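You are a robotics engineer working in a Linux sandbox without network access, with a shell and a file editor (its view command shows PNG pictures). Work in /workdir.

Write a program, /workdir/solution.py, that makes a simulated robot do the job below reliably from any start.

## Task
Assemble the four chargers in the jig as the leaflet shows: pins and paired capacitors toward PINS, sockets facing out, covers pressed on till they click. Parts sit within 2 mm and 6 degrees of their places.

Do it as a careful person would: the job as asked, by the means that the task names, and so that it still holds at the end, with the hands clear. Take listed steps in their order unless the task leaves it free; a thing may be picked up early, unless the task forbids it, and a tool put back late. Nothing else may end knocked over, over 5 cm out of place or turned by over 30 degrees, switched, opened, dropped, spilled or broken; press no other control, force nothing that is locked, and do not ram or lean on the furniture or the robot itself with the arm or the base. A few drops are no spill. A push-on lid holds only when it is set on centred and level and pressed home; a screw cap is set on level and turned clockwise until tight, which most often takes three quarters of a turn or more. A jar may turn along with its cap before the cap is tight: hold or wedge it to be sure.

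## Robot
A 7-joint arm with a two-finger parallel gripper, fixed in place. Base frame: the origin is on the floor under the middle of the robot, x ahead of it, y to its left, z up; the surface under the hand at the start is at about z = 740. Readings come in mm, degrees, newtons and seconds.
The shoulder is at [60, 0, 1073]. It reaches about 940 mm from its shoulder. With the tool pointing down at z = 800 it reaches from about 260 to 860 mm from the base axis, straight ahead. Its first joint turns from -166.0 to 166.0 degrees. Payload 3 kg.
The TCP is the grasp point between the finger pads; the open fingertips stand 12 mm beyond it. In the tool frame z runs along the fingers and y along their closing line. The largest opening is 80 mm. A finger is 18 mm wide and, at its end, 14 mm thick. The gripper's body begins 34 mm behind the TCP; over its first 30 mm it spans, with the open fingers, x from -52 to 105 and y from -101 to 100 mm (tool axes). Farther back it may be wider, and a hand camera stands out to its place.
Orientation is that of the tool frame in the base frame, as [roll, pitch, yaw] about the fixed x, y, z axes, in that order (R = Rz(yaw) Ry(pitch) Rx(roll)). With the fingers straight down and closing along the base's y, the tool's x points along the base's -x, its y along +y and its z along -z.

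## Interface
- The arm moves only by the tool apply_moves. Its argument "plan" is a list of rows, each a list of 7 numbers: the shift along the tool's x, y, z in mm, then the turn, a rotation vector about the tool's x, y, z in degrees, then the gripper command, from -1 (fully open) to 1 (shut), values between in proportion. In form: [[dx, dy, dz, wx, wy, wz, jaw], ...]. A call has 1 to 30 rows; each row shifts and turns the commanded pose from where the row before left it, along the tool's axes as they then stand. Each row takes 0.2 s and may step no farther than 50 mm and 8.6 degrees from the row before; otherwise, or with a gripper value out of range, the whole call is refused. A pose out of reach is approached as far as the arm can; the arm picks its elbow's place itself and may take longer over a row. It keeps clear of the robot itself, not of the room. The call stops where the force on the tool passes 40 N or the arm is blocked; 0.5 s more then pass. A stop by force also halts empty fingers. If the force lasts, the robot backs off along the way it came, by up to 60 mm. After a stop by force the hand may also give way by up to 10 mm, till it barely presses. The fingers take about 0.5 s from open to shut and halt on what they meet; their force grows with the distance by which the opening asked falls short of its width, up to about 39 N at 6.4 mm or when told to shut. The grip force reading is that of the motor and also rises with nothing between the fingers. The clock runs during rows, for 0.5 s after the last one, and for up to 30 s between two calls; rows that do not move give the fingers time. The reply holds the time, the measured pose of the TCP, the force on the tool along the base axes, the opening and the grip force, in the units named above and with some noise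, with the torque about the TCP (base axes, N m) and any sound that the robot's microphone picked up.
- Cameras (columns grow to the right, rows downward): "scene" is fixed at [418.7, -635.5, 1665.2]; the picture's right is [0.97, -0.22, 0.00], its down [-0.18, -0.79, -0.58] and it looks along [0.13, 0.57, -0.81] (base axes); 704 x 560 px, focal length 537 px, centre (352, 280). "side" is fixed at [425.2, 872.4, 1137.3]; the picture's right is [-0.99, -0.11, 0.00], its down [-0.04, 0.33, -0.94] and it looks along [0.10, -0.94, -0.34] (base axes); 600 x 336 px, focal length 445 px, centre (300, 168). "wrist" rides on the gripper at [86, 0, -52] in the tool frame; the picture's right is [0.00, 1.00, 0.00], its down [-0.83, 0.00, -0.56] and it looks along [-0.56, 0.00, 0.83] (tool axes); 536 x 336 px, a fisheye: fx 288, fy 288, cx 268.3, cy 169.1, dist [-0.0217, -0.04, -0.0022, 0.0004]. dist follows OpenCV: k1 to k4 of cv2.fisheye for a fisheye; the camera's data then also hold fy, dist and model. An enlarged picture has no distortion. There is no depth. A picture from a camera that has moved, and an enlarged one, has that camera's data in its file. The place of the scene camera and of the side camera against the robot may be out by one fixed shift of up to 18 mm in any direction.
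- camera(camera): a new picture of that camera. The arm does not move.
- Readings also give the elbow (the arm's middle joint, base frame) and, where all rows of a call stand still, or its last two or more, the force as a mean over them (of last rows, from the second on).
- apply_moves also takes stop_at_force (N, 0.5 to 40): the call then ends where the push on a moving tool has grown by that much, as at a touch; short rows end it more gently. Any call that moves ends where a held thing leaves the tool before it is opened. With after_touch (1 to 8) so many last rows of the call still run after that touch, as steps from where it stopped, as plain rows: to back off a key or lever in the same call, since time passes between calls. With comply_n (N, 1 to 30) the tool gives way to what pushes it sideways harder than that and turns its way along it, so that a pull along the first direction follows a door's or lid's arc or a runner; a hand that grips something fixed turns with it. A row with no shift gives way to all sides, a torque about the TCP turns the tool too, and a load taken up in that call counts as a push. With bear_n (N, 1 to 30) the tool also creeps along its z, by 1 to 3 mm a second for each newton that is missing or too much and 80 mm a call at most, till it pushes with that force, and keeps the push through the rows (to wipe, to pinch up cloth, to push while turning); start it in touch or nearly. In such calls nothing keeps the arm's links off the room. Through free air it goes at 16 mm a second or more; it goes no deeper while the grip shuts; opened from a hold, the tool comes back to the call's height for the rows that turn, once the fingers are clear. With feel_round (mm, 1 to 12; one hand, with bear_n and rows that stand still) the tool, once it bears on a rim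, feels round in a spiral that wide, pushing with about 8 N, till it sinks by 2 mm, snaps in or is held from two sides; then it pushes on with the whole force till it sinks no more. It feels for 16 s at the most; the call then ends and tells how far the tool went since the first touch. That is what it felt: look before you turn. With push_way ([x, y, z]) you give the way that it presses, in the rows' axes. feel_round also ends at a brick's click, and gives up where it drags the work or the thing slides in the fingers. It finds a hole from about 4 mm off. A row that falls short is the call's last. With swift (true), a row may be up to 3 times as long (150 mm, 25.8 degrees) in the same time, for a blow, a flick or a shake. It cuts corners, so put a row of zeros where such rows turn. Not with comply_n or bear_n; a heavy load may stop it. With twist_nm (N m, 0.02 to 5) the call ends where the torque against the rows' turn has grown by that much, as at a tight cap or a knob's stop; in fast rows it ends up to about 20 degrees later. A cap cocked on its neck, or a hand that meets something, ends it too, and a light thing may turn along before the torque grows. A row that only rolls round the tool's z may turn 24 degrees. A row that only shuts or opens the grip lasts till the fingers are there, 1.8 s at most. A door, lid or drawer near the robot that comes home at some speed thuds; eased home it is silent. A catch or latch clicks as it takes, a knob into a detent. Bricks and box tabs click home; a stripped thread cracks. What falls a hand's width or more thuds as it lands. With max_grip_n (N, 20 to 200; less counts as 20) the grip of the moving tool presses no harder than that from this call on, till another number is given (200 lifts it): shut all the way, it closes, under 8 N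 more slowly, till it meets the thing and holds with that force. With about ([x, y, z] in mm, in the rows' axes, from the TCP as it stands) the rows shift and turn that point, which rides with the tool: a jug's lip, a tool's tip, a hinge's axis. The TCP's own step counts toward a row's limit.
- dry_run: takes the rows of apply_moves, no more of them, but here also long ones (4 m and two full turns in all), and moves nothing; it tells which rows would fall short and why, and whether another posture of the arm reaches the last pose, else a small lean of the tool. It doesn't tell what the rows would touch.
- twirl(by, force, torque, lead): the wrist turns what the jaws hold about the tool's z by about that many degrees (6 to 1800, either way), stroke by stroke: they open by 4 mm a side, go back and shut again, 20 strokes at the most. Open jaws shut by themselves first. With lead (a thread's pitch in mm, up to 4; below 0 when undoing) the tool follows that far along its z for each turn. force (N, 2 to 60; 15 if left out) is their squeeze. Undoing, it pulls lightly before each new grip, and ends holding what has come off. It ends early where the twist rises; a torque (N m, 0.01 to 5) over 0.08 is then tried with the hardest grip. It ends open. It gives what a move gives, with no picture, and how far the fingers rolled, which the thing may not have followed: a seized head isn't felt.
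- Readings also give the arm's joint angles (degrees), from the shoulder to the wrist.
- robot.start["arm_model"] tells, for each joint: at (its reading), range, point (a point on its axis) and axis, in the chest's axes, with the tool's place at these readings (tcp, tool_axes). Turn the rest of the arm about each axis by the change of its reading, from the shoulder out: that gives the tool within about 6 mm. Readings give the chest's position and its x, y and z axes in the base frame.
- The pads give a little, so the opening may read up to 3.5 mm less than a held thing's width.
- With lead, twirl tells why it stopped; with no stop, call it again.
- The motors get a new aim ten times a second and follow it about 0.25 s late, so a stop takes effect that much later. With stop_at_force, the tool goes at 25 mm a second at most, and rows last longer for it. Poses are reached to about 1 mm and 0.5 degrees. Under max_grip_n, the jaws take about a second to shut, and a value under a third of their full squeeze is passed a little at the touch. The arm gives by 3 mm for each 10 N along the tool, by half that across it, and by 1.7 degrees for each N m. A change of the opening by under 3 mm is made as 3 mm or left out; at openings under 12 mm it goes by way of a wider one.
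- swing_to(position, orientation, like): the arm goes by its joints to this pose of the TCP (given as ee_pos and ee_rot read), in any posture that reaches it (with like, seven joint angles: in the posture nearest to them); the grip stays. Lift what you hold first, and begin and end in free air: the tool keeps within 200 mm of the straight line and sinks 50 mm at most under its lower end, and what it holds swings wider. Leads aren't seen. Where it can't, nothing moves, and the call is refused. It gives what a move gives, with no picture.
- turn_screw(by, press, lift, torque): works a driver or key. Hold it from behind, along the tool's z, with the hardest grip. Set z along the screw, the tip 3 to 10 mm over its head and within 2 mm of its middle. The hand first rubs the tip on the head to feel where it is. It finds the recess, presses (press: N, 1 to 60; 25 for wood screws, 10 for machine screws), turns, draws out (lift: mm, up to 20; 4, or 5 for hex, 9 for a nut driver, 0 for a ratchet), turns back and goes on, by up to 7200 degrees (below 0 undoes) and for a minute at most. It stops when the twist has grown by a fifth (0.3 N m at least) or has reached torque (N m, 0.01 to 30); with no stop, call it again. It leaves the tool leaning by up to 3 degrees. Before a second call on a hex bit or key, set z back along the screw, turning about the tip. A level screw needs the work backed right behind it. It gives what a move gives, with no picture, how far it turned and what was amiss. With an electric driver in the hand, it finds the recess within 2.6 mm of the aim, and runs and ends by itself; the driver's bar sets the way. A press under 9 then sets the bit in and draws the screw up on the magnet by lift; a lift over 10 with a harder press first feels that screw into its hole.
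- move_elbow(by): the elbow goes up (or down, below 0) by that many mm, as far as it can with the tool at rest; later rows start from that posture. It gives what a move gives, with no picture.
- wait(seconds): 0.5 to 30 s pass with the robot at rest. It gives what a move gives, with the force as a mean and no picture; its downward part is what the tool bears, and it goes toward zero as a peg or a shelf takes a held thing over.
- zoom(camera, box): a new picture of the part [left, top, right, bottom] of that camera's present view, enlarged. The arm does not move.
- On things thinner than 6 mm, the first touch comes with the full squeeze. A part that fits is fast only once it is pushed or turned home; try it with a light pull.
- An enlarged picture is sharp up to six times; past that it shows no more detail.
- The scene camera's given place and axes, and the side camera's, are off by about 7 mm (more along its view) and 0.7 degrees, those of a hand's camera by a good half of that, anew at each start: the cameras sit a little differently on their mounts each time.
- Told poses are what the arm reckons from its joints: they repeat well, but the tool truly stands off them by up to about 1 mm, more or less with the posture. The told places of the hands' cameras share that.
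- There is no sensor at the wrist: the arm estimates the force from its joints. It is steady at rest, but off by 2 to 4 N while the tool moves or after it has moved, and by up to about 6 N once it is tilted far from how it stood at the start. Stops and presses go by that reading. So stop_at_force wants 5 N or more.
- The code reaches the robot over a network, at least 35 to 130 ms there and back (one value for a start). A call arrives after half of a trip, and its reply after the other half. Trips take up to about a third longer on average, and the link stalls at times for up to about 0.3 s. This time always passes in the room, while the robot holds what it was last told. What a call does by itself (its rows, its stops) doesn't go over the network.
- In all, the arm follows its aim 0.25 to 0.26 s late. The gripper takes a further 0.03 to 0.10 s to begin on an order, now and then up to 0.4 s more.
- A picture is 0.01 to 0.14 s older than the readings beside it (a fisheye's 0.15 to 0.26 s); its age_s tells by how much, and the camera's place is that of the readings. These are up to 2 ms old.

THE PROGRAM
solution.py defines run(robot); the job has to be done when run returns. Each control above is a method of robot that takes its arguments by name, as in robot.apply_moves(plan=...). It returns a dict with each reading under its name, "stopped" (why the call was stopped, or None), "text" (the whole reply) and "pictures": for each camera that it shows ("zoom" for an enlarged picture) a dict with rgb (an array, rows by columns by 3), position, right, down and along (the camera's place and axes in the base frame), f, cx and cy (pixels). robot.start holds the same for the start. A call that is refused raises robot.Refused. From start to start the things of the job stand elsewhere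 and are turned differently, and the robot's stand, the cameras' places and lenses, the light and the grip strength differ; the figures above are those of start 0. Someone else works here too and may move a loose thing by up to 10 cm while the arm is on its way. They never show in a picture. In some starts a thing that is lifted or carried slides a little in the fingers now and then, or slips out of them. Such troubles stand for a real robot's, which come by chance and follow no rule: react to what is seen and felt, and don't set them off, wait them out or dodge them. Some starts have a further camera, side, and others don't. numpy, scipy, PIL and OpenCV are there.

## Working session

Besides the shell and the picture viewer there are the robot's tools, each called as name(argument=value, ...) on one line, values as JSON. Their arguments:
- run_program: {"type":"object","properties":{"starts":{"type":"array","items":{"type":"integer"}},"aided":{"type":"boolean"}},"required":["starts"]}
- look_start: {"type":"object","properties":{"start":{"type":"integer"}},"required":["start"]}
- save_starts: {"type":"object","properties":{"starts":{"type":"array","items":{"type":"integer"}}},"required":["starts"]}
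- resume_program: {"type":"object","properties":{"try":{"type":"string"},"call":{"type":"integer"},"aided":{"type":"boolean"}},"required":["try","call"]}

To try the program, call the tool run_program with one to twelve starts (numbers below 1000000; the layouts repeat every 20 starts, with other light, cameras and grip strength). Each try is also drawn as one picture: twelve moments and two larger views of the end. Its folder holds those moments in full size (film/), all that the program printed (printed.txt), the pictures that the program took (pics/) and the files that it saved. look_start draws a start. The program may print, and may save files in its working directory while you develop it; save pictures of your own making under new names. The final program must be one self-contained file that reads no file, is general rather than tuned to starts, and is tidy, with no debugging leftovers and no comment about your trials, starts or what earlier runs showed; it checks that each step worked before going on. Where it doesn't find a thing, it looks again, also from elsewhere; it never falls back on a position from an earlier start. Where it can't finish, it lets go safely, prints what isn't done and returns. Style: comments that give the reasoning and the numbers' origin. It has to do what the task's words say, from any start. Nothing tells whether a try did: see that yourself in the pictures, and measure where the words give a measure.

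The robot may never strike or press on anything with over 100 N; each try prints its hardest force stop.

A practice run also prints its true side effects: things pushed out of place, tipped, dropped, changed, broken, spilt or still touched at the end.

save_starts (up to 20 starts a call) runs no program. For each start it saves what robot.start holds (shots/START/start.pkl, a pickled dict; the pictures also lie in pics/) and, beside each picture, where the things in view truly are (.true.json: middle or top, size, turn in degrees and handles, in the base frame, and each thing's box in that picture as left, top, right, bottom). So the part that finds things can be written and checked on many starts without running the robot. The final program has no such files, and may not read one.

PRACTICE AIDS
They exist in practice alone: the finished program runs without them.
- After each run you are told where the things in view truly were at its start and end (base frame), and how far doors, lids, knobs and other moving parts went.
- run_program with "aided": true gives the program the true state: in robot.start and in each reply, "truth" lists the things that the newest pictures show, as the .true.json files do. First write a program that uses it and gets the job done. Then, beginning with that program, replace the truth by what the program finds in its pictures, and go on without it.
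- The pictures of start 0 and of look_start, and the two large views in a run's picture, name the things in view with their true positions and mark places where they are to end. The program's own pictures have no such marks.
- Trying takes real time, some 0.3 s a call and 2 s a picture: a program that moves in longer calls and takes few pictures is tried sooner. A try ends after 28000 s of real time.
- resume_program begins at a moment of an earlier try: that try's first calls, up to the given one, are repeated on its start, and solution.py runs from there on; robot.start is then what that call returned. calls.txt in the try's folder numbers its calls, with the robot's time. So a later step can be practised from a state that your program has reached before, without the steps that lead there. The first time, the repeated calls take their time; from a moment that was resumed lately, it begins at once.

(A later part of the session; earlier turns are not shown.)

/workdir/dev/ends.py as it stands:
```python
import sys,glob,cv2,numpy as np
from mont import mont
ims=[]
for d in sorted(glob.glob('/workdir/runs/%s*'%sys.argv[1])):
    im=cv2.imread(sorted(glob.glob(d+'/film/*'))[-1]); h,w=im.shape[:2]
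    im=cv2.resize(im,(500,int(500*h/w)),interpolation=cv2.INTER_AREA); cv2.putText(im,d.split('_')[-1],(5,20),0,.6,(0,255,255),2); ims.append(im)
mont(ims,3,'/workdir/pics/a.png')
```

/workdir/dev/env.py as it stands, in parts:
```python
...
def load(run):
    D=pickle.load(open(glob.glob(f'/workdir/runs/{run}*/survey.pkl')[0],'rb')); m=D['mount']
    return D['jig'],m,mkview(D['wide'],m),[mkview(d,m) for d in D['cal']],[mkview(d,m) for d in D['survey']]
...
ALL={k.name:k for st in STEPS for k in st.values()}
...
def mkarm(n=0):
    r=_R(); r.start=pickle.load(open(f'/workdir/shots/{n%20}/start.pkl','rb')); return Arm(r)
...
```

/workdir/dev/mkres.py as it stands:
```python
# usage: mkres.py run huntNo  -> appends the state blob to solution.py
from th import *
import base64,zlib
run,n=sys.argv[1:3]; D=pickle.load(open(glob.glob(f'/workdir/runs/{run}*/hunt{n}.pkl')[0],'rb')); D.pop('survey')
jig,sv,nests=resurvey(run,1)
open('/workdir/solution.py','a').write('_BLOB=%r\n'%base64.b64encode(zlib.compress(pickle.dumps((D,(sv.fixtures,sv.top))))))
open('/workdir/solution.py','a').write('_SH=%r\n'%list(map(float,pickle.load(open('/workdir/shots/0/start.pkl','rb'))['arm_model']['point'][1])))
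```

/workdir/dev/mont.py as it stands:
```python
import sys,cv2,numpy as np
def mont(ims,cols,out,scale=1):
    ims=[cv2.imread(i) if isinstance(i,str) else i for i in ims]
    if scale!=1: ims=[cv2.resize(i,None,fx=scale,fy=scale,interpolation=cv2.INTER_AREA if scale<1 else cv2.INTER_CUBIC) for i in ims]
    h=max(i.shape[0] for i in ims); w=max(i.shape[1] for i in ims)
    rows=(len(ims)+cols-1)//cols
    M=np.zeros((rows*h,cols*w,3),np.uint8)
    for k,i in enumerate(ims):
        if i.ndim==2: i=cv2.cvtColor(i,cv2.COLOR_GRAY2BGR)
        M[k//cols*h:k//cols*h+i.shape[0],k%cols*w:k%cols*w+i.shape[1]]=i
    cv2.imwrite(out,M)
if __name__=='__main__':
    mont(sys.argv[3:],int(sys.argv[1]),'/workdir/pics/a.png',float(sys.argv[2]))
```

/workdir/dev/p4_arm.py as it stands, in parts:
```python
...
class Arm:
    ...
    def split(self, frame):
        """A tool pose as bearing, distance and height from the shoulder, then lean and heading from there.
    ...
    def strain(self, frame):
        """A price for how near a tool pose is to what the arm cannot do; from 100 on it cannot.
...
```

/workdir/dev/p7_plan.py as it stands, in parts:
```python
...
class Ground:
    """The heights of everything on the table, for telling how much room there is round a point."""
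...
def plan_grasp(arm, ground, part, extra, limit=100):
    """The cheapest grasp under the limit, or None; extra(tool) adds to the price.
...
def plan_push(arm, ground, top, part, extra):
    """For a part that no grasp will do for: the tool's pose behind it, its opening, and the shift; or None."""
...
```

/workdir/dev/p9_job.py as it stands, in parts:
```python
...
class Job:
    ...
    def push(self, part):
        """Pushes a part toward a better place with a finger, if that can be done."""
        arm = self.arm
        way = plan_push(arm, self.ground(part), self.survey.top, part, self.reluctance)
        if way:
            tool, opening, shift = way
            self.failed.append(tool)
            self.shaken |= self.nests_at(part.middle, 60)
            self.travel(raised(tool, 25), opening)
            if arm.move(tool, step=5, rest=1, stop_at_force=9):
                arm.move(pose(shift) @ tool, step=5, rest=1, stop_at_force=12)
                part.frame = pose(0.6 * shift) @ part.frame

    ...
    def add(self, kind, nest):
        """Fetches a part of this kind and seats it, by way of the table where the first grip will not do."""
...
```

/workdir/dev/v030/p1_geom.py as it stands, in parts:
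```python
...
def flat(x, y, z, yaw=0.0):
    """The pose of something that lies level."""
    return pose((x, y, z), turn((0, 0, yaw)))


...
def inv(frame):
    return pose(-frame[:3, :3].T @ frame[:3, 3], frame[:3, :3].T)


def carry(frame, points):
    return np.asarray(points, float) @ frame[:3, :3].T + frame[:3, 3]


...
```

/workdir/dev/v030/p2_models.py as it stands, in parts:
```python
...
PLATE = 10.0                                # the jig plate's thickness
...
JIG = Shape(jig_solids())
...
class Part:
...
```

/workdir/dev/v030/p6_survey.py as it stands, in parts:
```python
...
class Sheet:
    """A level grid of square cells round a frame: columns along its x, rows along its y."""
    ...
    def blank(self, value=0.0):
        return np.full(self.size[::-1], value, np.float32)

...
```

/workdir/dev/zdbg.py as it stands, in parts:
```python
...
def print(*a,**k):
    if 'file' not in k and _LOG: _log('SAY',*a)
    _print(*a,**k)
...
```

```bash
cd /workdir; ls shots/19 shots/19/pics; ls runs/032_start199 | grep -v '^f[0-9]' ; ls runs/032_start199/film; python3 -c "
import json
d=json.load(open('shots/19/pics/000_scene.true.json'))
print(type(d))
for t in (d if isinstance(d,list) else d.get('things',d)): print(t)
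" | cut -c1-220
```

```text
shots/19:
pics
start.pkl

shots/19/pics:
000_scene.json
000_scene.png
000_scene.true.json
000_side.json
000_side.png
000_side.true.json
000_wrist.json
000_wrist.png
000_wrist.true.json
calls.txt
film
film.png
hunt1.pkl
hunt2.pkl
hunt3.pkl
hunt4.pkl
hunt5.pkl
hunt6.pkl
hunt7.pkl
hunt8.pkl
log.txt
pics
printed.txt
solution.py
survey1.pkl
00_0s.png
01_47s.png
02_82s.png
03_158s.png
04_226s.png
05_312s.png
06_457s.png
07_640s.png
08_855s.png
09_1055s.png
10_1237s.png
11_1435s.png
<class 'dict'>
{'name': 'white lower shell', 'centre': [421.0, 664.0, 747.0], 'size': [46.0, 104.0, 14.0], 'yaw': 131.0, 'tilt': 0, 'foot_top_z': [740.0, 754.0], 'box': [271, 173, 321, 204]}
{'name': 'charger board', 'centre': [219.0, 567.0, 749.0], 'size': [40.0, 76.0, 18.0], 'yaw': -49.0, 'tilt': 0, 'foot_top_z': [740.0, 758.0], 'box': [175, 207, 218, 232]}
{'name': 'flat pin block', 'centre': [628.0, 617.0, 749.0], 'size': [40.0, 29.0, 19.0], 'yaw': -67.0, 'tilt': 0, 'foot_top_z': [740.0, 759.0], 'box': [384, 188, 401, 205]}
{'name': 'white socket block', 'centre': [562.0, 691.0, 749.0], 'size': [40.0, 13.0, 19.0], 'yaw': -29.0, 'tilt': 0, 'foot_top_z': [740.0, 759.0], 'box': [352, 172, 369, 185]}
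{'name': 'white lower shell', 'centre': [283.0, 520.0, 747.0], 'size': [46.0, 104.0, 14.0], 'yaw': -29.0, 'tilt': 0, 'foot_top_z': [740.0, 754.0], 'box': [201, 211, 250, 250]}
{'name': 'charger board', 'centre': [734.0, 7.0, 749.0], 'size': [40.0, 76.0, 18.0], 'yaw': -58.0, 'tilt': 0, 'foot_top_z': [740.0, 758.0], 'box': [488, 416, 549, 465]}
{'name': 'flat pin block', 'centre': [784.0, 277.0, 749.0], 'size': [40.0, 29.0, 19.0], 'yaw': 113.0, 'tilt': 0, 'foot_top_z': [740.0, 759.0], 'box': [497, 289, 521, 310]}
{'name': 'white socket block', 'centre': [331.0, 457.0, 749.0], 'size': [40.0, 13.0, 19.0], 'yaw': 134.0, 'tilt': 0, 'foot_top_z': [740.0, 759.0], 'box': [239, 239, 257, 257]}
{'name': 'black lower shell', 'centre': [202.0, 699.0, 747.0], 'size': [46.0, 104.0, 14.0], 'yaw': 84.0, 'tilt': 0, 'foot_top_z': [740.0, 754.0], 'box': [171, 175, 223, 192]}
{'name': 'charger board', 'centre': [331.0, 790.0, 749.0], 'size': [40.0, 76.0, 18.0], 'yaw': -76.0, 'tilt': 0, 'foot_top_z': [740.0, 758.0], 'box': [241, 154, 272, 169]}
{'name': 'round pin block', 'centre': [529.0, 613.0, 749.0], 'size': [40.0, 50.0, 19.0], 'yaw': 130.0, 'tilt': 0, 'foot_top_z': [740.0, 759.0], 'box': [335, 187, 361, 206]}
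{'name': 'black socket block', 'centre': [681.0, 481.0, 749.0], 'size': [40.0, 13.0, 19.0], 'yaw': 32.0, 'tilt': 0, 'foot_top_z': [740.0, 759.0], 'box': [419, 224, 437, 241]}
{'name': 'black lower shell', 'centre': [320.0, 377.0, 747.0], 'size': [46.0, 104.0, 14.0], 'yaw': -137.0, 'tilt': 0, 'foot_top_z': [740.0, 754.0], 'box': [211, 255, 267, 298]}
{'name': 'charger board', 'centre': [806.0, 149.0, 749.0], 'size': [40.0, 76.0, 18.0], 'yaw': 177.0, 'tilt': 0, 'foot_top_z': [740.0, 758.0], 'box': [522, 336, 560, 379]}
{'name': 'round pin block', 'centre': [601.0, 553.0, 749.0], 'size': [40.0, 50.0, 19.0], 'yaw': -36.0, 'tilt': 0, 'foot_top_z': [740.0, 759.0], 'box': [370, 206, 394, 225]}
{'name': 'black socket block', 'centre': [429.0, 233.0, 749.0], 'size': [40.0, 13.0, 19.0], 'yaw': -144.0, 'tilt': 0, 'foot_top_z': [740.0, 759.0], 'box': [287, 318, 309, 340]}
```

View /workdir/shots/19/pics/000_scene.png

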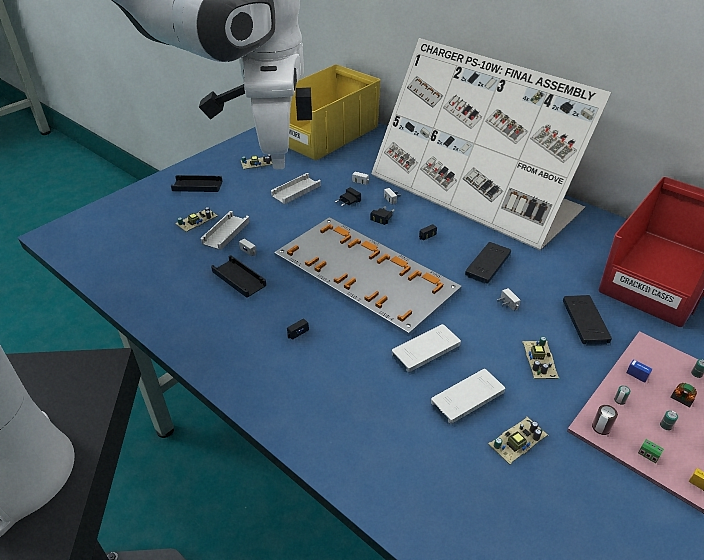

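View /workdir/runs/032_start199/film.png

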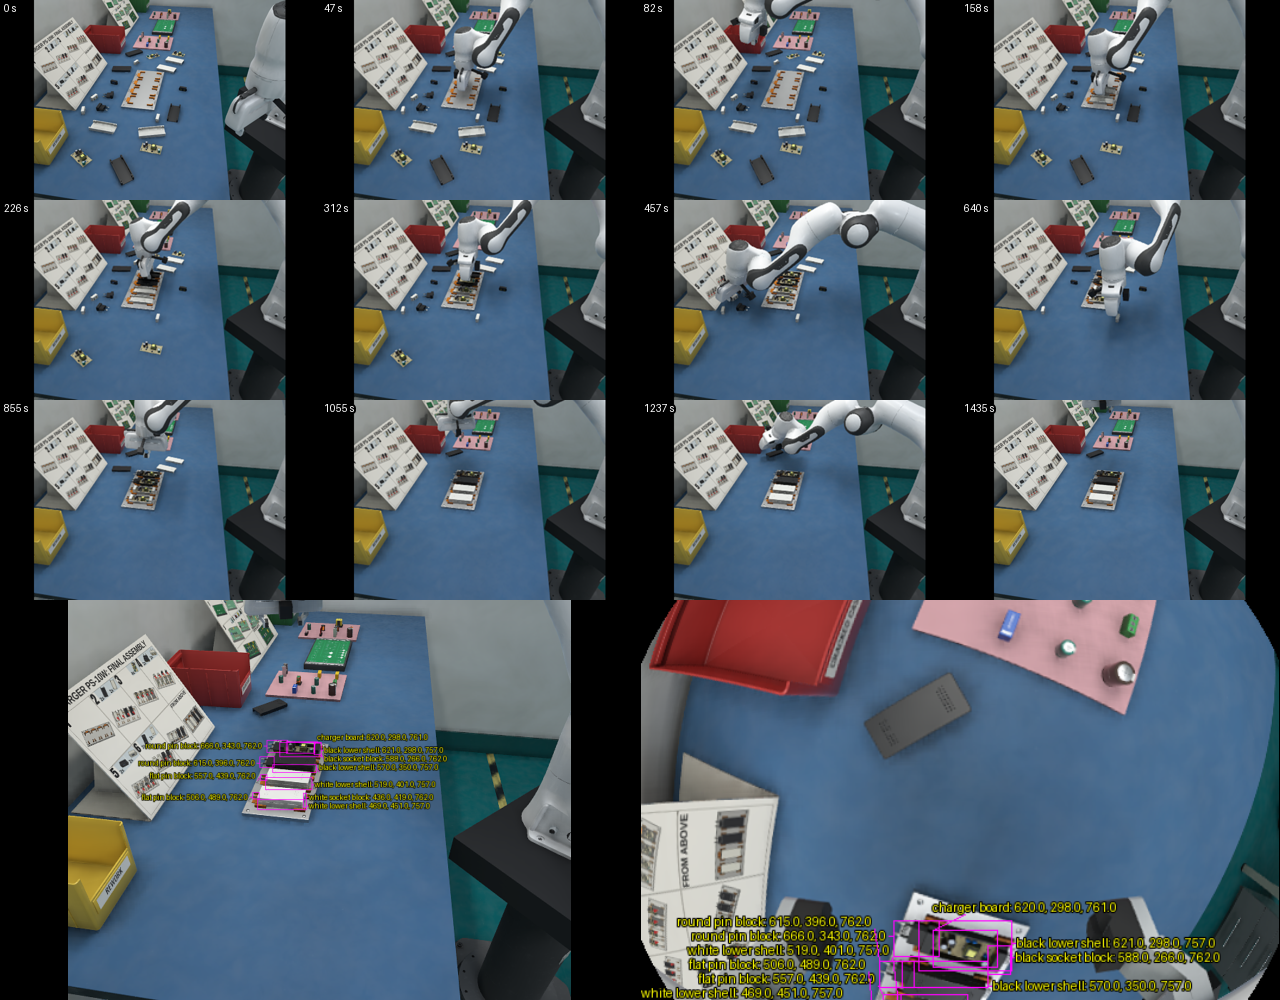

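```bash
cd /workdir/dev; cat th.py; cat env.py | head -30; nproc; python3 - <<'E'
import json,glob,pickle,math
for s in range(20):
    st=pickle.load(open(f'/workdir/shots/{s}/start.pkl','rb'))
    import numpy as np
    sh=np.add(st['chest position'],st['arm_model']['point'][1])
    d=json.load(open(f'/workdir/shots/{s}/pics/000_scene.true.json'))
    T=d['things'] if 'things' in d else d
    r=sorted(((math.hypot(t['centre'][0]-sh[0],t['centre'][1]-sh[1]),t['name']) for t in T),reverse=True)
    print(s,sh.round(),[(round(a),b) for a,b in r[:2]],round(r[-1][0]))
E
```

```text
from env import *
def loadh(f):
    D=pickle.load(open(f,'rb')); V=[mkview(d,D['mount']) for d in D['survey']]; jig=D['jig']
    B=[(JIG,jig)]+[(ALL[n].shape,F) for n,F in D['loose']+sum(D['nests'],[])]
    return D,V,ALL[D['kind']],Sheet(jig@flat(0,0,-PLATE),(-330,-700),(480,700),2.0),B
def seats_of(D,kind):
    out=[]
    for y,c in zip(NESTS,COLOURS):
        nom=D['jig']@flat(0,y,0); N=[N for N in D['nests'] if N and norm(N[0][1][:3,3]-nom[:3,3])<5]
        if kind in [st[c] for st in STEPS] and not(N and kind.name in [n for n,_ in N[0]]): out.append((N[0][0][1] if N else nom)@kind.seat)
    return out
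def overlay(V,kind,F,B,n=3,size=200):
    out=[]
    for v in V[:n]:
        im=draw(v,kind.shape,F,B,BLUE,up=2); P=carry(F,kind.shape.middle); c=v.project(P)*2+.5; h=2*(kind.shape.radius+8)/v.grain(P)
        out.append(cv2.warpAffine(im,np.array([[size/2/h,0,size/2-c[0]*size/2/h],[0,size/2/h,size/2-c[1]*size/2/h]]),(size,size),flags=cv2.INTER_AREA))
    return out
if __name__=='__main__':
    D,V,kind,sheet,B=loadh('/workdir/runs/018_start24/drop2.pkl'); t=time.time(); W=postures(kind); print(W.axes.shape,W.shown.sum(1).mean(),time.time()-t)
    F=hunt(V,kind,D['at'][:3,3],sheet,B); print(time.time()-t,F is not None and f6(F))
    ims=overlay(V,kind,F,B,4) if F is not None else []
    jig,sv,nests=resurvey('016_start0',2); kind=ALL['round pin block']; P=np.array([704,-167,753.]); V=best_views(sv.views,P,4); B=[(JIG,jig)]+[p.body for p in sv.parts+sum(nests,[])]
    t=time.time(); F=hunt(V,kind,P+(30,20,0),sv.sheet,B); print(time.time()-t,F is not None and f6(F))
    ims+=overlay(V,kind,F,B,4) if F is not None else []
    mont(ims,4,'/workdir/pics/a.png')
import sys,os,glob,pickle,json,time
sys.path.insert(0,'/workdir/dev')
for _p in sorted(glob.glob('/workdir/dev/p[0-9]_*.py')): exec(compile(open(_p).read(),_p,'exec'))
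from mont import mont
np.set_printoptions(suppress=True,precision=2,linewidth=160)
def f6(F): return np.r_[F[:3,3],turn_of(F)].round(2).tolist()
def mkview(d,mount,width=0):
    v=View.__new__(View); v.rgb=cv2.imdecode(d['rgb'],1); v.f=d['f']; v.centre=d['centre']; v.told=d['told']; v.frame=v.told@mount
    v.soft=cv2.GaussianBlur(v.rgb.astype(np.float32),(0,0),0.8); v.hand=(fingers(d.get('width',width)),d['tool']); return v
def load(run):
    D=pickle.load(open(glob.glob(f'/workdir/runs/{run}*/survey.pkl')[0],'rb')); m=D['mount']
    return D['jig'],m,mkview(D['wide'],m),[mkview(d,m) for d in D['cal']],[mkview(d,m) for d in D['survey']]
def draw(view,shape,frame,others=(),ground=ANY,im=None,col=(0,255,0),up=1):
    if im is None: im=cv2.resize(view.rgb[...,::-1].copy(),None,fx=up,fy=up,interpolation=cv2.INTER_CUBIC)
    p,a,_=shape.samples(max(.5,3*view.grain(carry(frame,shape.middle)))); p,a=carry(frame,p),a@frame[:3,:3].T
    ok=view.holds(view.project(p),4); p,a=p[ok],a[ok]
    for u,v in (view.project(p[visible_edges(view.place,p,a,[(shape,frame),view.hand,*others],ground)[0]])+.5)*up-.5: im[int(round(v)),int(round(u))]=col
    return im
def truth(i):
    T={}
    for f in glob.glob(f'/workdir/shots/{i%20}/pics/*.true.json'):
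        for t in json.load(open(f))['things']: T[(t['name'],tuple(t['centre']))]=t
    return list(T.values())
def load2(run,k=1):
    D=pickle.load(open(glob.glob(f'/workdir/runs/{run}*/survey{k}.pkl')[0],'rb')); m=D['mount']
    return D['jig'],m,[mkview(d,m) for d in D['survey']],D
def crops(S,P,n=6,r=45,size=220):
    out=[]
    for v in best_views(S,np.array(P,float),n):
        c=v.project(np.array(P,float)); h=r/v.grain(np.array(P,float)); M=np.array([[size/2/h,0,size/2-c[0]*size/2/h],[0,size/2/h,size/2-c[1]*size/2/h]])
2
0 [  60.   -0. 1073.] [(822, 'charger board'), (800, 'white socket block')] 398
1 [  60.   -0. 1073.] [(783, 'round pin block'), (756, 'black socket block')] 366
2 [  60.    0. 1073.] [(845, 'charger board'), (774, 'round pin block')] 426
3 [  60.    0. 1073.] [(824, 'flat pin block'), (803, 'charger board')] 431
4 [  60.   -0. 1073.] [(874, 'charger board'), (801, 'black socket block')] 344
5 [  60.    0. 1073.] [(848, 'round pin block'), (768, 'white socket block')] 436
6 [  60.    0. 1073.] [(805, 'charger board'), (787, 'round pin block')] 436
7 [  60.   -0. 1073.] [(863, 'black socket block'), (824, 'charger board')] 484
8 [  60.    0. 1073.] [(831, 'black socket block'), (827, 'round pin block')] 422
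9 [  60.    0. 1073.] [(844, 'black socket block'), (799, 'charger board')] 423
10 [  60.   -0. 1073.] [(862, 'black socket block'), (796, 'charger board')] 359
11 [  60.    0. 1073.] [(789, 'black lower shell'), (787, 'round pin block')] 418
12 [  60.    0. 1073.] [(860, 'flat pin block'), (775, 'charger board')] 369
13 [  60.   -0. 1073.] [(766, 'charger board'), (762, 'round pin block')] 392
14 [  60.   -0. 1073.] [(865, 'white lower shell'), (831, 'round pin block')] 451
15 [  60.    0. 1073.] [(861, 'charger board'), (816, 'white socket block')] 423
16 [  60.    0. 1073.] [(801, 'black lower shell'), (799, 'flat pin block')] 325
17 [  60.    0. 1073.] [(828, 'charger board'), (789, 'flat pin block')] 352
18 [  60.    0. 1073.] [(833, 'charger board'), (820, 'flat pin block')] 360
19 [  60.    0. 1073.] [(854, 'white socket block'), (839, 'flat pin block')] 436
```

```bash
cd /workdir/dev; sed -n 30,60p env.py; cat > t26.py <<'E'
from th import *
arm=mkarm(0)
jig=flat(520,0,750,0); sheet=Sheet(jig@flat(0,0,-PLATE),(-330,-700),(480,700),2.0); top=sheet.blank()>-1
g=Ground(sheet,[(JIG,jig)])
kind=ALL[sys.argv[1]]
for D in map(int,sys.argv[2].split(',')):
    for yaw in map(int,sys.argv[3].split(',')):
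        p=Part(kind,flat(60,0,740,35)@flat(D,0,0,yaw)); t=time.time()
        r=plan_grasp(arm,g,p,lambda t:0); t1=time.time()-t
        if r: print(D,yaw,'grasp %.0f'%r.price,'strain %.0f'%arm.strain(r.tool),'%.0fs'%t1,flush=True); continue
        r=plan_push(arm,g,top,p,lambda t:0)
        if r:
            tool,op,sh=r; L=inv(flat(60,0,740,35)@flat(D,0,0))
            print(D,yaw,'push',carry(L,tool[:3,3]).round(),'z',(L@tool)[:3,2].round(2),op,(L[:3,:3]@sh).round(),'strain %.0f'%arm.strain(tool),'%.0fs %.0fs'%(t1,time.time()-t-t1),flush=True)
        else: print(D,yaw,'NONE',flush=True)
E
(timeout 560 python3 t26.py "black cover" 875,850 90,75,60,45,30,0 > o1.txt &) ; timeout 560 python3 t26.py "black cover" 825,800,775 90,75,60,45,0 > o2.txt; sleep 60; cat o1.txt o2.txt
```

```text
        c=v.project(np.array(P,float)); h=r/v.grain(np.array(P,float)); M=np.array([[size/2/h,0,size/2-c[0]*size/2/h],[0,size/2/h,size/2-c[1]*size/2/h]])
        out.append(cv2.warpAffine(v.rgb[...,::-1].copy(),M,(size,size),flags=cv2.INTER_CUBIC))
    return out
ALL={k.name:k for st in STEPS for k in st.values()}
class _R: pass
def mkarm(n=0):
    r=_R(); r.start=pickle.load(open(f'/workdir/shots/{n%20}/start.pkl','rb')); return Arm(r)
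def resurvey(run,k=1):
    jig,m,S,D=load2(run,k); nests=([[Part(ALL[n],f) for n,f in N] for N in D["nests"]]+[[]]*4)[:4]
    want=[st[c] for c,N in zip(COLOURS,nests) for st in STEPS[len(N):]]
    sv=Survey(S,jig,want); return jig,sv,nests
875 90 push [  -7. -108.   19.] z [ 0.66 -0.24 -0.71] 80 [-10.  54.   0.] strain 14 68s 21s
875 75 push [ -6. -85.  23.] z [ 0.58 -0.41 -0.71] 80 [-23.  50.   0.] strain 4 62s 16s
875 60 grasp 68 strain 29 46s
875 45 grasp 31 strain 3 24s
875 30 grasp 28 strain 0 18s
875 0 grasp 25 strain 4 21s
850 90 push [  7. -62.  23.] z [ 0.58 -0.41 -0.71] 80 [-45.  32.   0.] strain 0 91s 19s
825 90 grasp 44 strain 14 176s
825 75 grasp 27 strain 4 91s
825 60 grasp 20 strain 0 26s
825 45 grasp 16 strain 0 15s
825 0 grasp 8 strain 7 0s
800 90 grasp 17 strain 2 26s
800 75 grasp 12 strain 10 0s
800 60 grasp 4 strain 2 0s
800 45 grasp 2 strain 0 0s
800 0 grasp 1 strain 0 0s
775 90 grasp 0 strain 0 0s
775 75 grasp 0 strain 0 0s
775 60 grasp 0 strain 0 0s
775 45 grasp 0 strain 0 0s
775 0 grasp 0 strain 0 0s/workdir/dev/p7_plan.py:234: RuntimeWarning: overflow encountered in multiply
  return np.minimum(ground.gaps[0], cv2.distanceTransform(top.astype(np.uint8), cv2.DIST_L2, 5) * ground.sheet.cell)
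```

```bash
cd /workdir/dev; cat o1.txt | tail -6; ./build.sh p[1-9]_*.py zdbg.py zres.py; python3 mkres.py 032_start199 3; sed -n 570,582p ../runs/032_start199/calls.txt | cut -c1-200; grep -n "HUNT 3" -B6 ../runs/032_start199/log.txt | cut -c1-200
```

```text
875 75 push [ -6. -85.  23.] z [ 0.58 -0.41 -0.71] 80 [-23.  50.   0.] strain 4 62s 16s
875 60 grasp 68 strain 29 46s
875 45 grasp 31 strain 3 24s
875 30 grasp 28 strain 0 18s
875 0 grasp 25 strain 4 21s
850 90 push [  7. -62.  23.] z [ 0.58 -0.41 -0.71] 80 [-45.  32.   0.] strain 0 91s 19s
570 992.4 s apply_moves
571 993.5 s apply_moves
572 995.1 s apply_moves
573 997.9 s apply_moves
574 999.3 s apply_moves
575 1000.5 s apply_moves
576 1002.3 s apply_moves
577 1038.3 s apply_moves
578 1040.8 s apply_moves
579 1045.7 s apply_moves
580 1047.2 s apply_moves
581 1055.1 s apply_moves
582 1057.9 s apply_moves
376-[576 1002] ==  black cover 4
377-[576 1002] SAY DRAG (array([885., 208., 768.]), 'pitch 45 roll 0', array([-87., -23.,   0.])) 41s
378-[578 1038]   ! stopped in row 10: the force on the tool changed by as much as was asked; the commanded po   0.0 [885. 209. 769.]
379-[578 1041]     mv drag z 768.8 err [0. 0. 0.] 0.0 F [-0.1, -1.4, 0.8] 0.0
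380-[579 1046]     mv drag z 766.2 err [ 0.2 -0.  -0.6] 0.0 F [1.9, -3.1, -1.1] 0.0
381-[579 1046] SAY Setback: the black cover could not be gripped where it lay.
382:[589 1073] HUNT 3 black cover 4 views ('off', array([68., 17., -3.]), 'up', array([-0., -0.,  1.]), '0.71') 104s
```

resume_program(try="032_start199", call=576)

```text
start 199: the program ran to its end; ended at 1271 s after 106 calls; force stops 0; side effects: none; picture: runs/036_start199/film.png
truly, at the start (base frame, mm): white lower shell middle [421.0, 664.0, 747.0], turned 131.0 degrees; charger board middle [219.0, 567.0, 749.0], turned -49.0 degrees; flat pin block middle [628.0, 617.0, 749.0], turned -67.0 degrees; white socket block middle [562.0, 691.0, 749.0], turned -29.0 degrees; white lower shell middle [283.0, 520.0, 747.0], turned -29.0 degrees; charger board middle [734.0, 7.0, 749.0], turned -58.0 degrees; flat pin block middle [784.0, 277.0, 749.0], turned 113.0 degrees; white socket block middle [331.0, 456.0, 749.0], turned 134.0 degrees; black lower shell middle [202.0, 699.0, 747.0], turned 84.0 degrees; charger board middle [331.0, 790.0, 749.0], turned -76.0 degrees; round pin block middle [529.0, 612.0, 749.0], turned 130.0 degrees; black socket block middle [681.0, 481.0, 749.0], turned 32.0 degrees; black lower shell middle [320.0, 377.0, 747.0], turned -137.0 degrees; charger board middle [806.0, 149.0, 749.0], turned 177.0 degrees; round pin block middle [601.0, 553.0, 749.0], turned -36.0 degrees; black socket block middle [429.0, 233.0, 749.0], turned -144.0 degrees
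truly, at the end (base frame, mm): white lower shell middle [469.0, 451.0, 757.0], turned -45.0 degrees; flat pin block middle [557.0, 439.0, 762.0], turned -45.0 degrees; white socket block middle [487.0, 369.0, 762.0], turned 135.0 degrees; white lower shell middle [519.0, 401.0, 757.0], turned -45.0 degrees; flat pin block middle [506.0, 489.0, 762.0], turned -45.0 degrees; white socket block middle [436.0, 419.0, 762.0], turned 135.0 degrees; black lower shell middle [570.0, 350.0, 757.0], turned 135.0 degrees; charger board middle [621.0, 298.0, 761.0], turned -45.0 degrees; round pin block middle [666.0, 343.0, 762.0], turned -45.0 degrees; black socket block middle [538.0, 318.0, 762.0], turned 135.0 degrees; black lower shell middle [621.0, 298.0, 757.0], turned 135.0 degrees; round pin block middle [615.0, 396.0, 762.0], turned -45.0 degrees; black socket block middle [589.0, 266.0, 762.0], turned 135.0 degrees; white cover middle [519.0, 401.0, 768.0], turned -45.0 degrees; white cover middle [469.0, 451.0, 768.0], turned -45.0 degrees; black cover middle [570.0, 350.0, 768.0], turned -45.0 degrees
Setback: the black cover could not be gripped where it lay.
Setback: the black cover could not be gripped where it lay.
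Nest 1: assembled.
Nest 2: assembled.
Nest 3: assembled.
Nest 4: assembled.
```

```bash
cd /workdir/runs/036_start199; cat log.txt | cut -c1-220
```

```text
[8 1024] HUNT 1 black cover 4 views ('off', array([69., 18., -4.]), 'up', array([-0.01,  0.02,  1.  ]), '0.74') 83s
[8 1024] ==  black cover 4
[8 1024] SAY PUSH (array([897., 132., 759.]), 'pitch 45 roll 0', 80, array([-27.,  48.,   0.])) 15s
[10 1060]     mv push z 759.2 err [ 0.3 -0.1  0.6] 0.1 F [1.2, -1.9, -1.2] 80.0
[11 1060]   ! stopped in row 9: the force on the tool changed by as much as was asked; the commanded pos   80.0 [884. 158. 760.]
[11 1062]     mv push z 760.1 err [0. 0. 0.] 0.0 F [1.6, -2.0, -0.2] 80.0
[11 1062] SAY Setback: the black cover could not be gripped where it lay.
[12 1064]     mv free_hand z 799.7 err [ 0.2 -0.9 -0.4] 0.9 F [1.7, -3.1, -1.4] 80.0
[15 1076]     mv go z 966.4 err [ 4.2 -3.6  3.2] 0.8 F [0.3, -2.7, -0.4] 0.0
[22 1082]     mv go z 963.4 err [1.9 1.1 0.3] 0.5 F [-0.1, -2.1, 0.1] 0.0
[37 1095]     mv go z 968.7 err [ 1.   2.  -0.2] 0.2 F [0.4, -1.9, -0.7] 0.0
[52 1111]     mv go z 977.0 err [-1.1 -0.8  1.7] 0.3 F [-0.7, -2.5, -1.0] 0.0
[54 1111] survey 1 of 1 []
[54 1111] ==  black cover 4
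[54 1111] SAY PUSH (array([908., 243., 757.]), 'pitch 45 roll 0', 80, array([-90.,   0.,   0.])) 12s
[56 1149]     mv push z 758.7 err [ 0.2 -1.7  1.7] 0.1 F [0.0, -4.0, -0.6] 80.0
[57 1154]     mv push z 758.2 err [ 0.6 -1.7  1.2] 0.1 F [1.1, -3.4, -1.3] 80.0
[57 1154] SAY Setback: the black cover could not be gripped where it lay.
[62 1172]     mv go z 879.4 err [ 0.6 -1.2  1.8] 0.3 F [-0.1, -3.0, -0.1] 0.0
[67 1182] HUNT 2 black cover 4 views ('off', array([49.,  6., -3.]), 'up', array([-0.  , -0.01,  1.  ]), '0.65') 216s
[67 1182] ==  black cover 4
[68 1215]  PINCH [911. 254. 747.] price 25 at [-48.   1.  16.] line -7 pitch 24 roll 0 w 47
[70 1217]    steered [-0.12  0.57 -0.32] [0.18 0.05 0.16]
[73 1221]   picked w 46.5
[73 1221]  SET DOWN [693. 167. 740.] up [-0. -0.  1.] pitch 24 roll 0 tcp z 757 1s
[76 1228]   ! stopped in row 8: the force on the tool changed by as much as was asked; the commanded pos   46.5 [664. 206. 756.]
[76 1231]     mv set_down z 755.6 err [0. 0. 0.] 0.0 F [0.6, -1.7, -0.7] 46.5
[80 1237]    fit 1 inspect 0.64 | 0.2 -0.4 -1.1 0.0 -0.0 -2.3
[80 1237]  grip [693. 166. 746.] price 3 at [ 0. -0. 17.] line 0 pitch 0 roll -0 w 46
[82 1240]    steered [-0.04 -0.18 -0.15] [-0.06  0.08  0.14]
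[85 1244]   picked w 45.3
[88 1249]    fit 2 line_up_hold 0.77 | 0.0 -0.3 1.2 -0.2 0.1 -0.3
[88 1249]    fit 3 align_jig 0.88 | 1.2 0.0 0.2 -0.0 -0.0 -0.5
[88 1249]    fit 4 line_up 0.74 | 0.3 -0.1 0.1 -0.0 0.0 0.0
[90 1251]    fit 5 line_up_hold 0.80 | 0.1 -0.1 -0.1 -0.0 0.0 0.1
[90 1251]    fit 6 align_jig 0.89 | 0.4 -0.2 0.1 -0.0 -0.0 -0.1
[90 1251]    fit 7 line_up 0.69 | 0.1 0.1 -0.0 -0.0 -0.0 0.0
[94 1256]    steered [-0.56  0.38 -0.04] [ 0.06  0.02 -0.03]
[95 1257]     mv lower z 786.1 err [-0.1 -0.3  0.1] 0.0 F [-0.3, -2.5, 0.3] 45.3
[96 1258]     mv lower z 783.7 err [ 0.1 -0.2  0.2] 0.0 F [-0.3, -2.2, 0.0] 45.3
[97 1260]     mv lower z 778.7 err [ 0.3 -0.1 -0. ] 0.1 F [-0.8, -3.2, 0.3] 45.3
[97 1260]  lowered [ 0.5 -0.   2. ]
[98 1260]   ! None snap  45.3 [622. 299. 777.]
[98 1263]     mv press z 777.1 err [ 0.5  0.  10.9] 0.1 F [-8.0, -6.2, 21.3] 45.3
[104 1271] SAY Nest 1: assembled.
[104 1271] SAY Nest 2: assembled.
[104 1271] SAY Nest 3: assembled.
[104 1271] SAY Nest 4: assembled.
```

View /workdir/runs/036_start199/film.png

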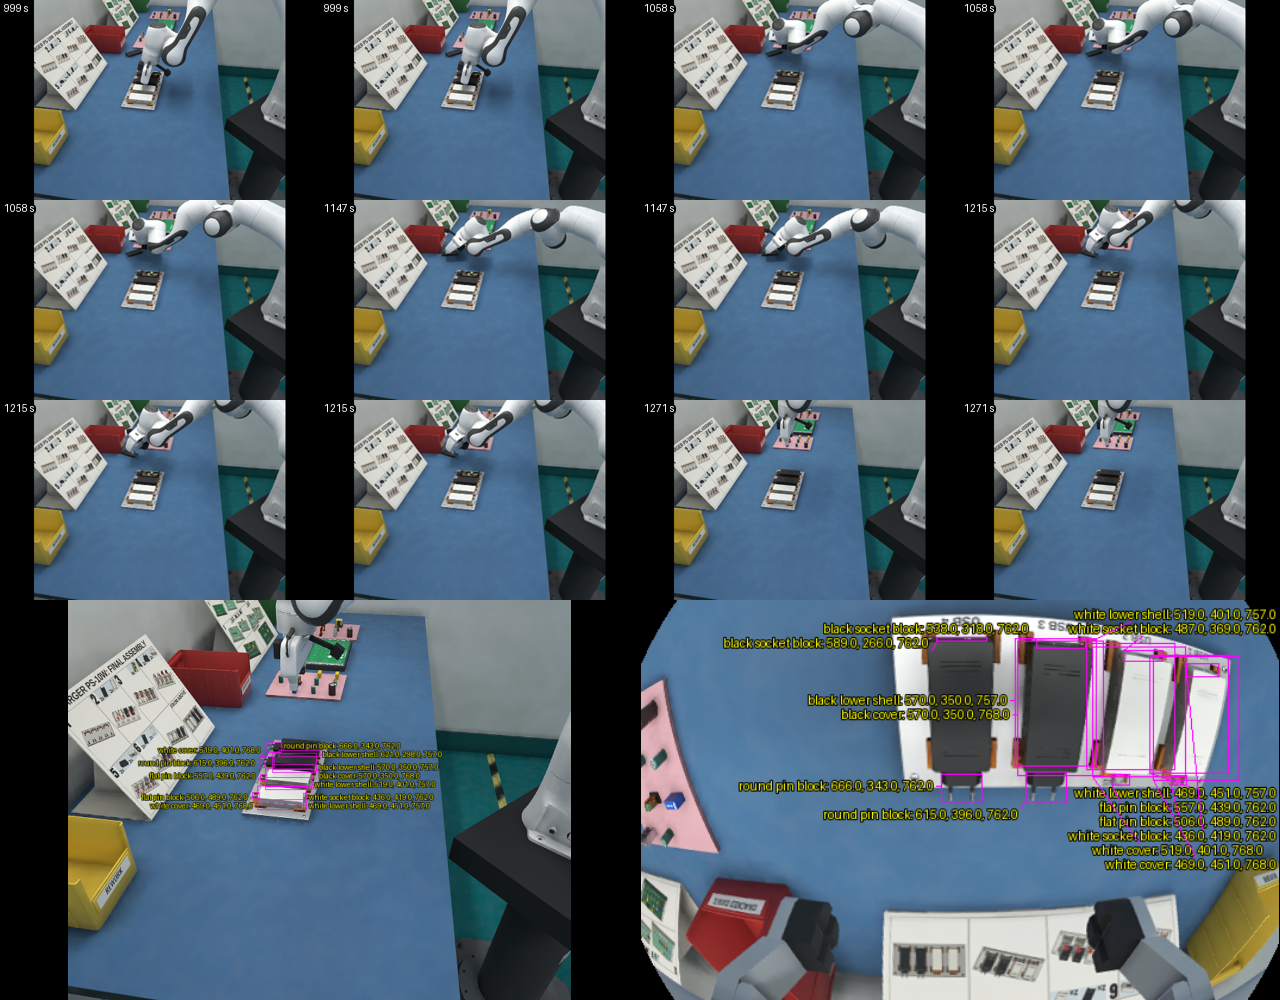

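```bash
cd /workdir/dev; grep -n "HUNT 1[3-7]" -B8 -A4 ../runs/031_start163/log.txt | cut -c1-180 | head -70; sed -n 1008,1034p ../runs/031_start163/calls.txt
```

```text
411-[820 1736]     mv set_opening z 774.0 err [ 1.3 -0.1  2.3] 0.5 F [0.8, -1.6, 0.1] 30.4
412-[837 1768] HUNT 12 black socket block 5 views ('off', array([ -2., -28.,  -4.]), 'up', array([ 1.,  0., -0.]), '0.78') 13s
413-[839 1796]  PINCH [572. 230. 746.] price 31 at [ 8. -4. 16.] line 0 pitch -6 roll 0 w 41
414-[841 1798]    steered [ 0.38 -0.56  0.43] [ 0.09 -0.2  -0.26]
415-[844 1803]   picked w 39.1
416-[844 1803]  SET DOWN [559. 258. 740.] up [ 0. -0.  1.] pitch 56 roll 0 tcp z 766 5s
417-[847 1812]   ! stopped in row 8: the force on the tool changed by as much as was asked; the commanded pos   39.1 [555. 258. 766.]
418-[847 1815]     mv set_down z 766.4 err [0. 0. 0.] 0.0 F [0.6, 0.1, 3.7] 39.1
419:[864 1848] HUNT 13 black socket block 5 views ('off', array([ 2., -1., -0.]), 'up', array([-0.01, -0.01,  1.  ]), '0.80') 23s
420-[866 1868]  grip [561. 257. 750.] price 1 at [ 0. -0. 24.] line 0 pitch 0 roll -1 w 34
421-[868 1870]    steered [-0.06  0.18  0.05] [ 0.03  0.1  -0.02]
422-[871 1874]   picked w 33.1
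423-[874 1881]    fit 181 line_up_hold 0.71 | -0.3 -0.4 0.4 0.3 0.3 -0.5
--
471-[927 1971]    fit 213 shows_seated 0.74 | 0.2 0.1 0.2 0.2 0.7 -0.1
472-[927 1971] ==  white cover 1
473-[929 1975]    fit 214 inspect 0.69 | -0.3 0.1 0.3 0.0 -0.0 -0.1
474-[929 1975]  grip [ 541. -184.  747.] price 1 at [-1. -0. 18.] line 0 pitch 4 roll -0 w 46
475-[931 1977]    steered [-0.55 -0.44 -0.29] [ 0.09  0.11 -0.21]
476-[934 1981]   picked w 45.2
477-[937 1982]   ! DROP forced   0.0 [599. 137. 811.]
478-[937 1987] SAY Setback: the arm was stopped: DROP forced.
479:[954 2014] HUNT 14 white cover 5 views ('off', array([  7., -23.,  16.]), 'up', array([-0.  , -0.53,  0.85]), '0.77') 70s
480-[954 2014] REVIEW 1
481-[967 2068]    fit 215 align_jig 0.89 | -0.4 0.2 -0.4 -0.0 0.0 -0.0
482-[967 2068]    fit 216 align_jig 0.89 | 0.2 0.2 -0.4 0.0 0.0 0.0
483-[967 2068]    fit 217 align_jig 0.90 | -0.3 -0.1 0.1 0.0 0.0 0.0
484-[967 2068]    fit 218 align_jig 0.88 | 0.1 0.1 0.1 0.0 -0.0 -0.0
485-[967 2068]    fit 219 shows_seated 0.89 | 0.2 -0.0 0.1 -0.1 0.1 -0.1
486-[967 2068]    fit 220 shows_seated 0.57 | -1.0 -0.2 0.0 -1.1 1.0 -0.5
487-[967 2068]    fit 221 shows_seated 0.87 | -0.2 -0.4 0.1 0.1 0.7 0.0
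488-[967 2068]    fit 222 shows_seated 0.87 | 0.1 0.4 0.5 0.1 -0.3 -0.0
489-[967 2068] ==  white cover 1
490-[967 2068] SAY Setback: the white cover cannot be reached.
491:[982 2126] HUNT 15 white cover 5 views ('off', array([-0., -0., 16.]), 'up', array([ 0.  , -0.54,  0.84]), '0.75') 48s
492-[982 2126] REVIEW 1
493-[995 2181]    fit 223 align_jig 0.88 | -0.3 -0.1 -0.2 -0.0 0.0 -0.0
494-[995 2181]    fit 224 align_jig 0.89 | 0.3 0.2 -0.2 0.0 0.0 0.0
495-[995 2181]    fit 225 align_jig 0.90 | -0.5 -0.2 -0.1 0.0 0.0 0.0
--
514-[1013 2211]     mv lower z 786.5 err [-0.9  0.9 -0.9] 0.1 F [3.3, -2.3, 1.7] 45.2
515-[1014 2213]     mv lower z 784.3 err [-0.8  0.8 -0.6] 0.1 F [1.5, -2.0, 1.8] 45.2
516-[1015 2214]     mv lower z 779.9 err [-0.5  0.8 -0.2] 0.1 F [2.2, -0.6, 2.6] 45.2
517-[1015 2214]  lowered [ 0.2 -0.1  2.3]
518-[1016 2214]   ! None snap  45.2 [600. 138. 778.]
519-[1016 2217]     mv press z 778.1 err [-0.1  0.9 10.6] 0.1 F [-5.1, -4.6, 27.1] 45.2
520-[1019 2221] ==  white cover 2
521-[1019 2221] SAY Setback: the white cover cannot be reached.
522:[1030 2275] HUNT 16 white cover 5 views ('off', array([-0., -2., 16.]), 'up', array([ 0.  , -0.54,  0.84]), '0.72') 59s
523-[1030 2275] ==  white cover 2
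524-[1030 2275] SAY Setback: the white cover cannot be reached.
525:[1042 2331] HUNT 17 white cover 5 views ('off', array([-0., -0., 16.]), 'up', array([-0.  , -0.53,  0.85]), '0.75') 59s
526-[1042 2331] ==  white cover 2
527-[1042 2331] SAY Setback: the white cover cannot be reached.
528-[1054 2388] HUNT 18 white cover 5 views ('off', array([ 0.,  0., 16.]), 'up', array([-0.  ,  0.54,  0.84]), '0.73') 58s
529-[1054 2388] ==  white cover 2
1008 2205.9 s zoom
1009 2207.3 s apply_moves
1010 2208.2 s apply_moves
1011 2209.2 s apply_moves
1012 2210.1 s apply_moves
1013 2211.4 s apply_moves
1014 2212.6 s apply_moves
1015 2214.1 s apply_moves
1016 2216.9 s apply_moves
1017 2218.2 s apply_moves
1018 2219.4 s apply_moves
1019 2221.1 s apply_moves
1020 2252.6 s apply_moves
1021 2257.4 s apply_moves
1022 2257.5 s zoom
1023 2262.8 s apply_moves
1024 2262.8 s zoom
1025 2265.7 s apply_moves
1026 2265.7 s zoom
1027 2270.2 s apply_moves
1028 2270.3 s zoom
1029 2274.8 s apply_moves
1030 2274.9 s zoom
1031 2306.4 s apply_moves
1032 2313.2 s apply_moves
1033 2315.8 s apply_moves
1034 2315.8 s zoom
```

```bash
cd /workdir/dev; sed -i 's/arm.move(pose(shift) @ tool, step=5, rest=1, stop_at_force=12)/arm.move(pose(shift) @ tool, step=5, rest=1, stop_at_force=16)/' p9_job.py; ./build.sh p[1-9]_*.py zdbg.py zres.py; python3 mkres.py 031_start163 16; cat zdrop.py
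```

```text
# ---- forced drops (development only) ----
class _Dropper:
    def __init__(s,robot):
        s.r=robot; s.rng=np.random.default_rng(int(abs(robot.start['pictures']['wrist']['rgb'].astype(int).sum()))%2**31); s.done=set(); s.plan={}
    def __getattr__(s,k): return getattr(s.r,k)
    def apply_moves(s,plan,**o):
        j=_JOB[0]; f=_sys._getframe(1); names=[]
        while f: names.append(f.f_code.co_name); f=f.f_back
        key=sum(map(len,j.nests))
        if j.held and key not in s.done and not o and j.arm.opening==0:
            far=sum(norm(r[:3]) for r in plan)
            p=DROP_P if 'travel' in names and far>60 else DROP_NEAR if 'put_in' in names and 'travel' not in names and 'press' not in names else 0
            if s.rng.random()<p:
                s.done.add(key); moving=[i for i,r in enumerate(plan) if norm(r[:3])>0]or[0]; k=int(s.rng.choice(moving[len(moving)//3:]))
                rows=[list(r) for r in plan[:k+2]]
                for r in rows[k:]: r[6]=1-min(80,j.arm.width+5)/40
                s.r.apply_moves(plan=rows); r=s.r.apply_moves(plan=[[0,0,0,0,0,0,1]]*3); _CALL[0]+=1
                r['stopped']='DROP forced'; return r
        return s.r.apply_moves(plan=plan,**o)
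DROP_P,DROP_NEAR=.55,.04
_run=run
def run(robot): _run(_Dropper(robot))
```

resume_program(try="031_start163", call=1019)

```text
start 163: the program ran to its end; ended at 2470 s after 107 calls; force stops 0; side effects: none; picture: runs/037_start163/film.png
truly, at the start (base frame, mm): white lower shell middle [451.0, 182.0, 747.0], turned 95.0 degrees; charger board middle [478.0, 455.0, 749.0], turned -62.0 degrees; flat pin block middle [845.0, -252.0, 749.0], turned 53.0 degrees; white socket block middle [806.0, 174.0, 749.0], turned -66.0 degrees; white lower shell middle [416.0, 313.0, 747.0], turned 91.0 degrees; charger board middle [595.0, -326.0, 749.0], turned 87.0 degrees; flat pin block middle [814.0, -84.0, 749.0], turned -139.0 degrees; white socket block middle [484.0, 97.0, 749.0], turned 175.0 degrees; black lower shell middle [613.0, 299.0, 747.0], turned -20.0 degrees; charger board middle [696.0, 490.0, 749.0], turned 109.0 degrees; round pin block middle [770.0, 91.0, 749.0], turned -89.0 degrees; black socket block middle [754.0, 191.0, 749.0], turned -172.0 degrees; black lower shell middle [744.0, 279.0, 747.0], turned 79.0 degrees; charger board middle [589.0, -259.0, 749.0], turned 73.0 degrees; round pin block middle [787.0, 15.0, 749.0], turned 39.0 degrees; black socket block middle [718.0, 14.0, 749.0], turned -65.0 degrees
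truly, at the end (base frame, mm): white lower shell middle [600.0, 138.0, 757.0], turned -90.0 degrees; charger board middle [599.0, 138.0, 761.0], turned -91.0 degrees; flat pin block middle [654.0, 66.0, 762.0], turned -90.0 degrees; white socket block middle [554.0, 138.0, 762.0], turned 90.0 degrees; white lower shell middle [600.0, 66.0, 757.0], turned -90.0 degrees; charger board middle [599.0, -6.0, 761.0], turned -90.0 degrees; flat pin block middle [653.0, 138.0, 762.0], turned -90.0 degrees; white socket block middle [555.0, 66.0, 762.0], turned 90.0 degrees; black lower shell middle [600.0, -78.0, 757.0], turned -90.0 degrees; charger board middle [601.0, -79.0, 761.0], turned -90.0 degrees; round pin block middle [664.0, -6.0, 762.0], turned -90.0 degrees; black socket block middle [555.0, -79.0, 762.0], turned 90.0 degrees; black lower shell middle [600.0, -6.0, 757.0], turned 90.0 degrees; charger board middle [600.0, 66.0, 761.0], turned -90.0 degrees; round pin block middle [664.0, -78.0, 762.0], turned -90.0 degrees; black socket block middle [554.0, -6.0, 762.0], turned 90.0 degrees
Setback: the white cover could not be gripped where it lay.
Nest 1: assembled.
Nest 2: assembled.
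Nest 3: assembled.
Nest 4: assembled.
```

```bash
cd /workdir/runs/037_start163; cat log.txt | cut -c1-200 | grep -v "fit\|mv lower"; cd ../../dev; python3 ends.py 037
```

```text
[10 2245] HUNT 1 white cover 5 views ('off', array([-0., -2., 16.]), 'up', array([-0.  ,  0.54,  0.84]), '0.72') 46s
[10 2245] ==  white cover 2
[10 2245] SAY PUSH (array([665.,  74., 785.]), 'pitch 0 roll 0', 0, array([-90.,   0.,   0.])) 2s
[12 2279]     mv push z 785.2 err [ 0.8  0.2 -0.3] 0.1 F [3.0, -0.8, 1.9] 0.0
[13 2283]     mv push z 785.2 err [ 0.9  0.8 -0.3] 0.1 F [2.6, -2.3, 1.0] 0.0
[13 2283] SAY Setback: the white cover could not be gripped where it lay.
[25 2310] HUNT 2 white cover 5 views ('off', array([-30.,   3.,  13.]), 'up', array([-0.17,  0.46,  0.87]), '0.82') 71s
[25 2310] REVIEW 2
[34 2362] ==  white cover 2
[35 2372]  grip [517.  86. 763.] price 12 at [ 1. -0. 18.] line 0 pitch -7 roll -28 w 46
[37 2374]    steered [0.35 0.04 0.11] [ 0.02 -0.06  0.1 ]
[40 2378]   picked w 45.2
[49 2389]    steered [-0.1   0.13 -0.36] [-0.05  0.06 -0.01]
[52 2393]  lowered [0.1 0.  1.9]
[53 2393]   ! None snap  45.2 [600.  66. 779.]
[53 2396]     mv press z 778.6 err [ 1.   0.3 10.8] 0.1 F [-5.7, -2.4, 29.6] 45.2
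[56 2400] ==  black cover 3
[58 2405]  grip [ 708. -266.  747.] price 0 at [-0.  0. 18.] line 0 pitch 0 roll 0 w 46
[60 2407]    steered [-0.24  0.16  0.15] [ 0.1  -0.1   0.08]
[63 2411]   picked w 44.8
[72 2423]    steered [ 0.27 -0.08  0.13] [0.08 0.33 0.05]
[75 2427]  lowered [ 0.4 -0.1  2.2]
[76 2427]   ! None snap  44.8 [601.  -6. 778.]
[76 2430]     mv press z 778.2 err [ 2.   0.4 11.3] 0.1 F [-3.9, -2.1, 27.5] 44.8
[79 2434] ==  black cover 4
[81 2438]  grip [ 720. -171.  747.] price 0 at [ 0.  0. 18.] line -0 pitch -0 roll -0 w 46
[83 2440]    steered [-0.39 -0.36 -0.17] [0.06 0.13 0.12]
[86 2444]   picked w 45.2
[95 2455]    steered [0.54 0.4  0.29] [ 0.11 -0.11  0.09]
[98 2459]  lowered [-0.4  0.3  2.5]
[99 2459]   ! None snap  45.2 [601. -78. 777.]
[99 2462]     mv press z 777.0 err [ 0.7  0.1 10.7] 0.2 F [-7.9, -1.4, 30.3] 45.2
[105 2470] SAY Nest 1: assembled.
[105 2470] SAY Nest 2: assembled.
[105 2470] SAY Nest 3: assembled.
[105 2470] SAY Nest 4: assembled.
```

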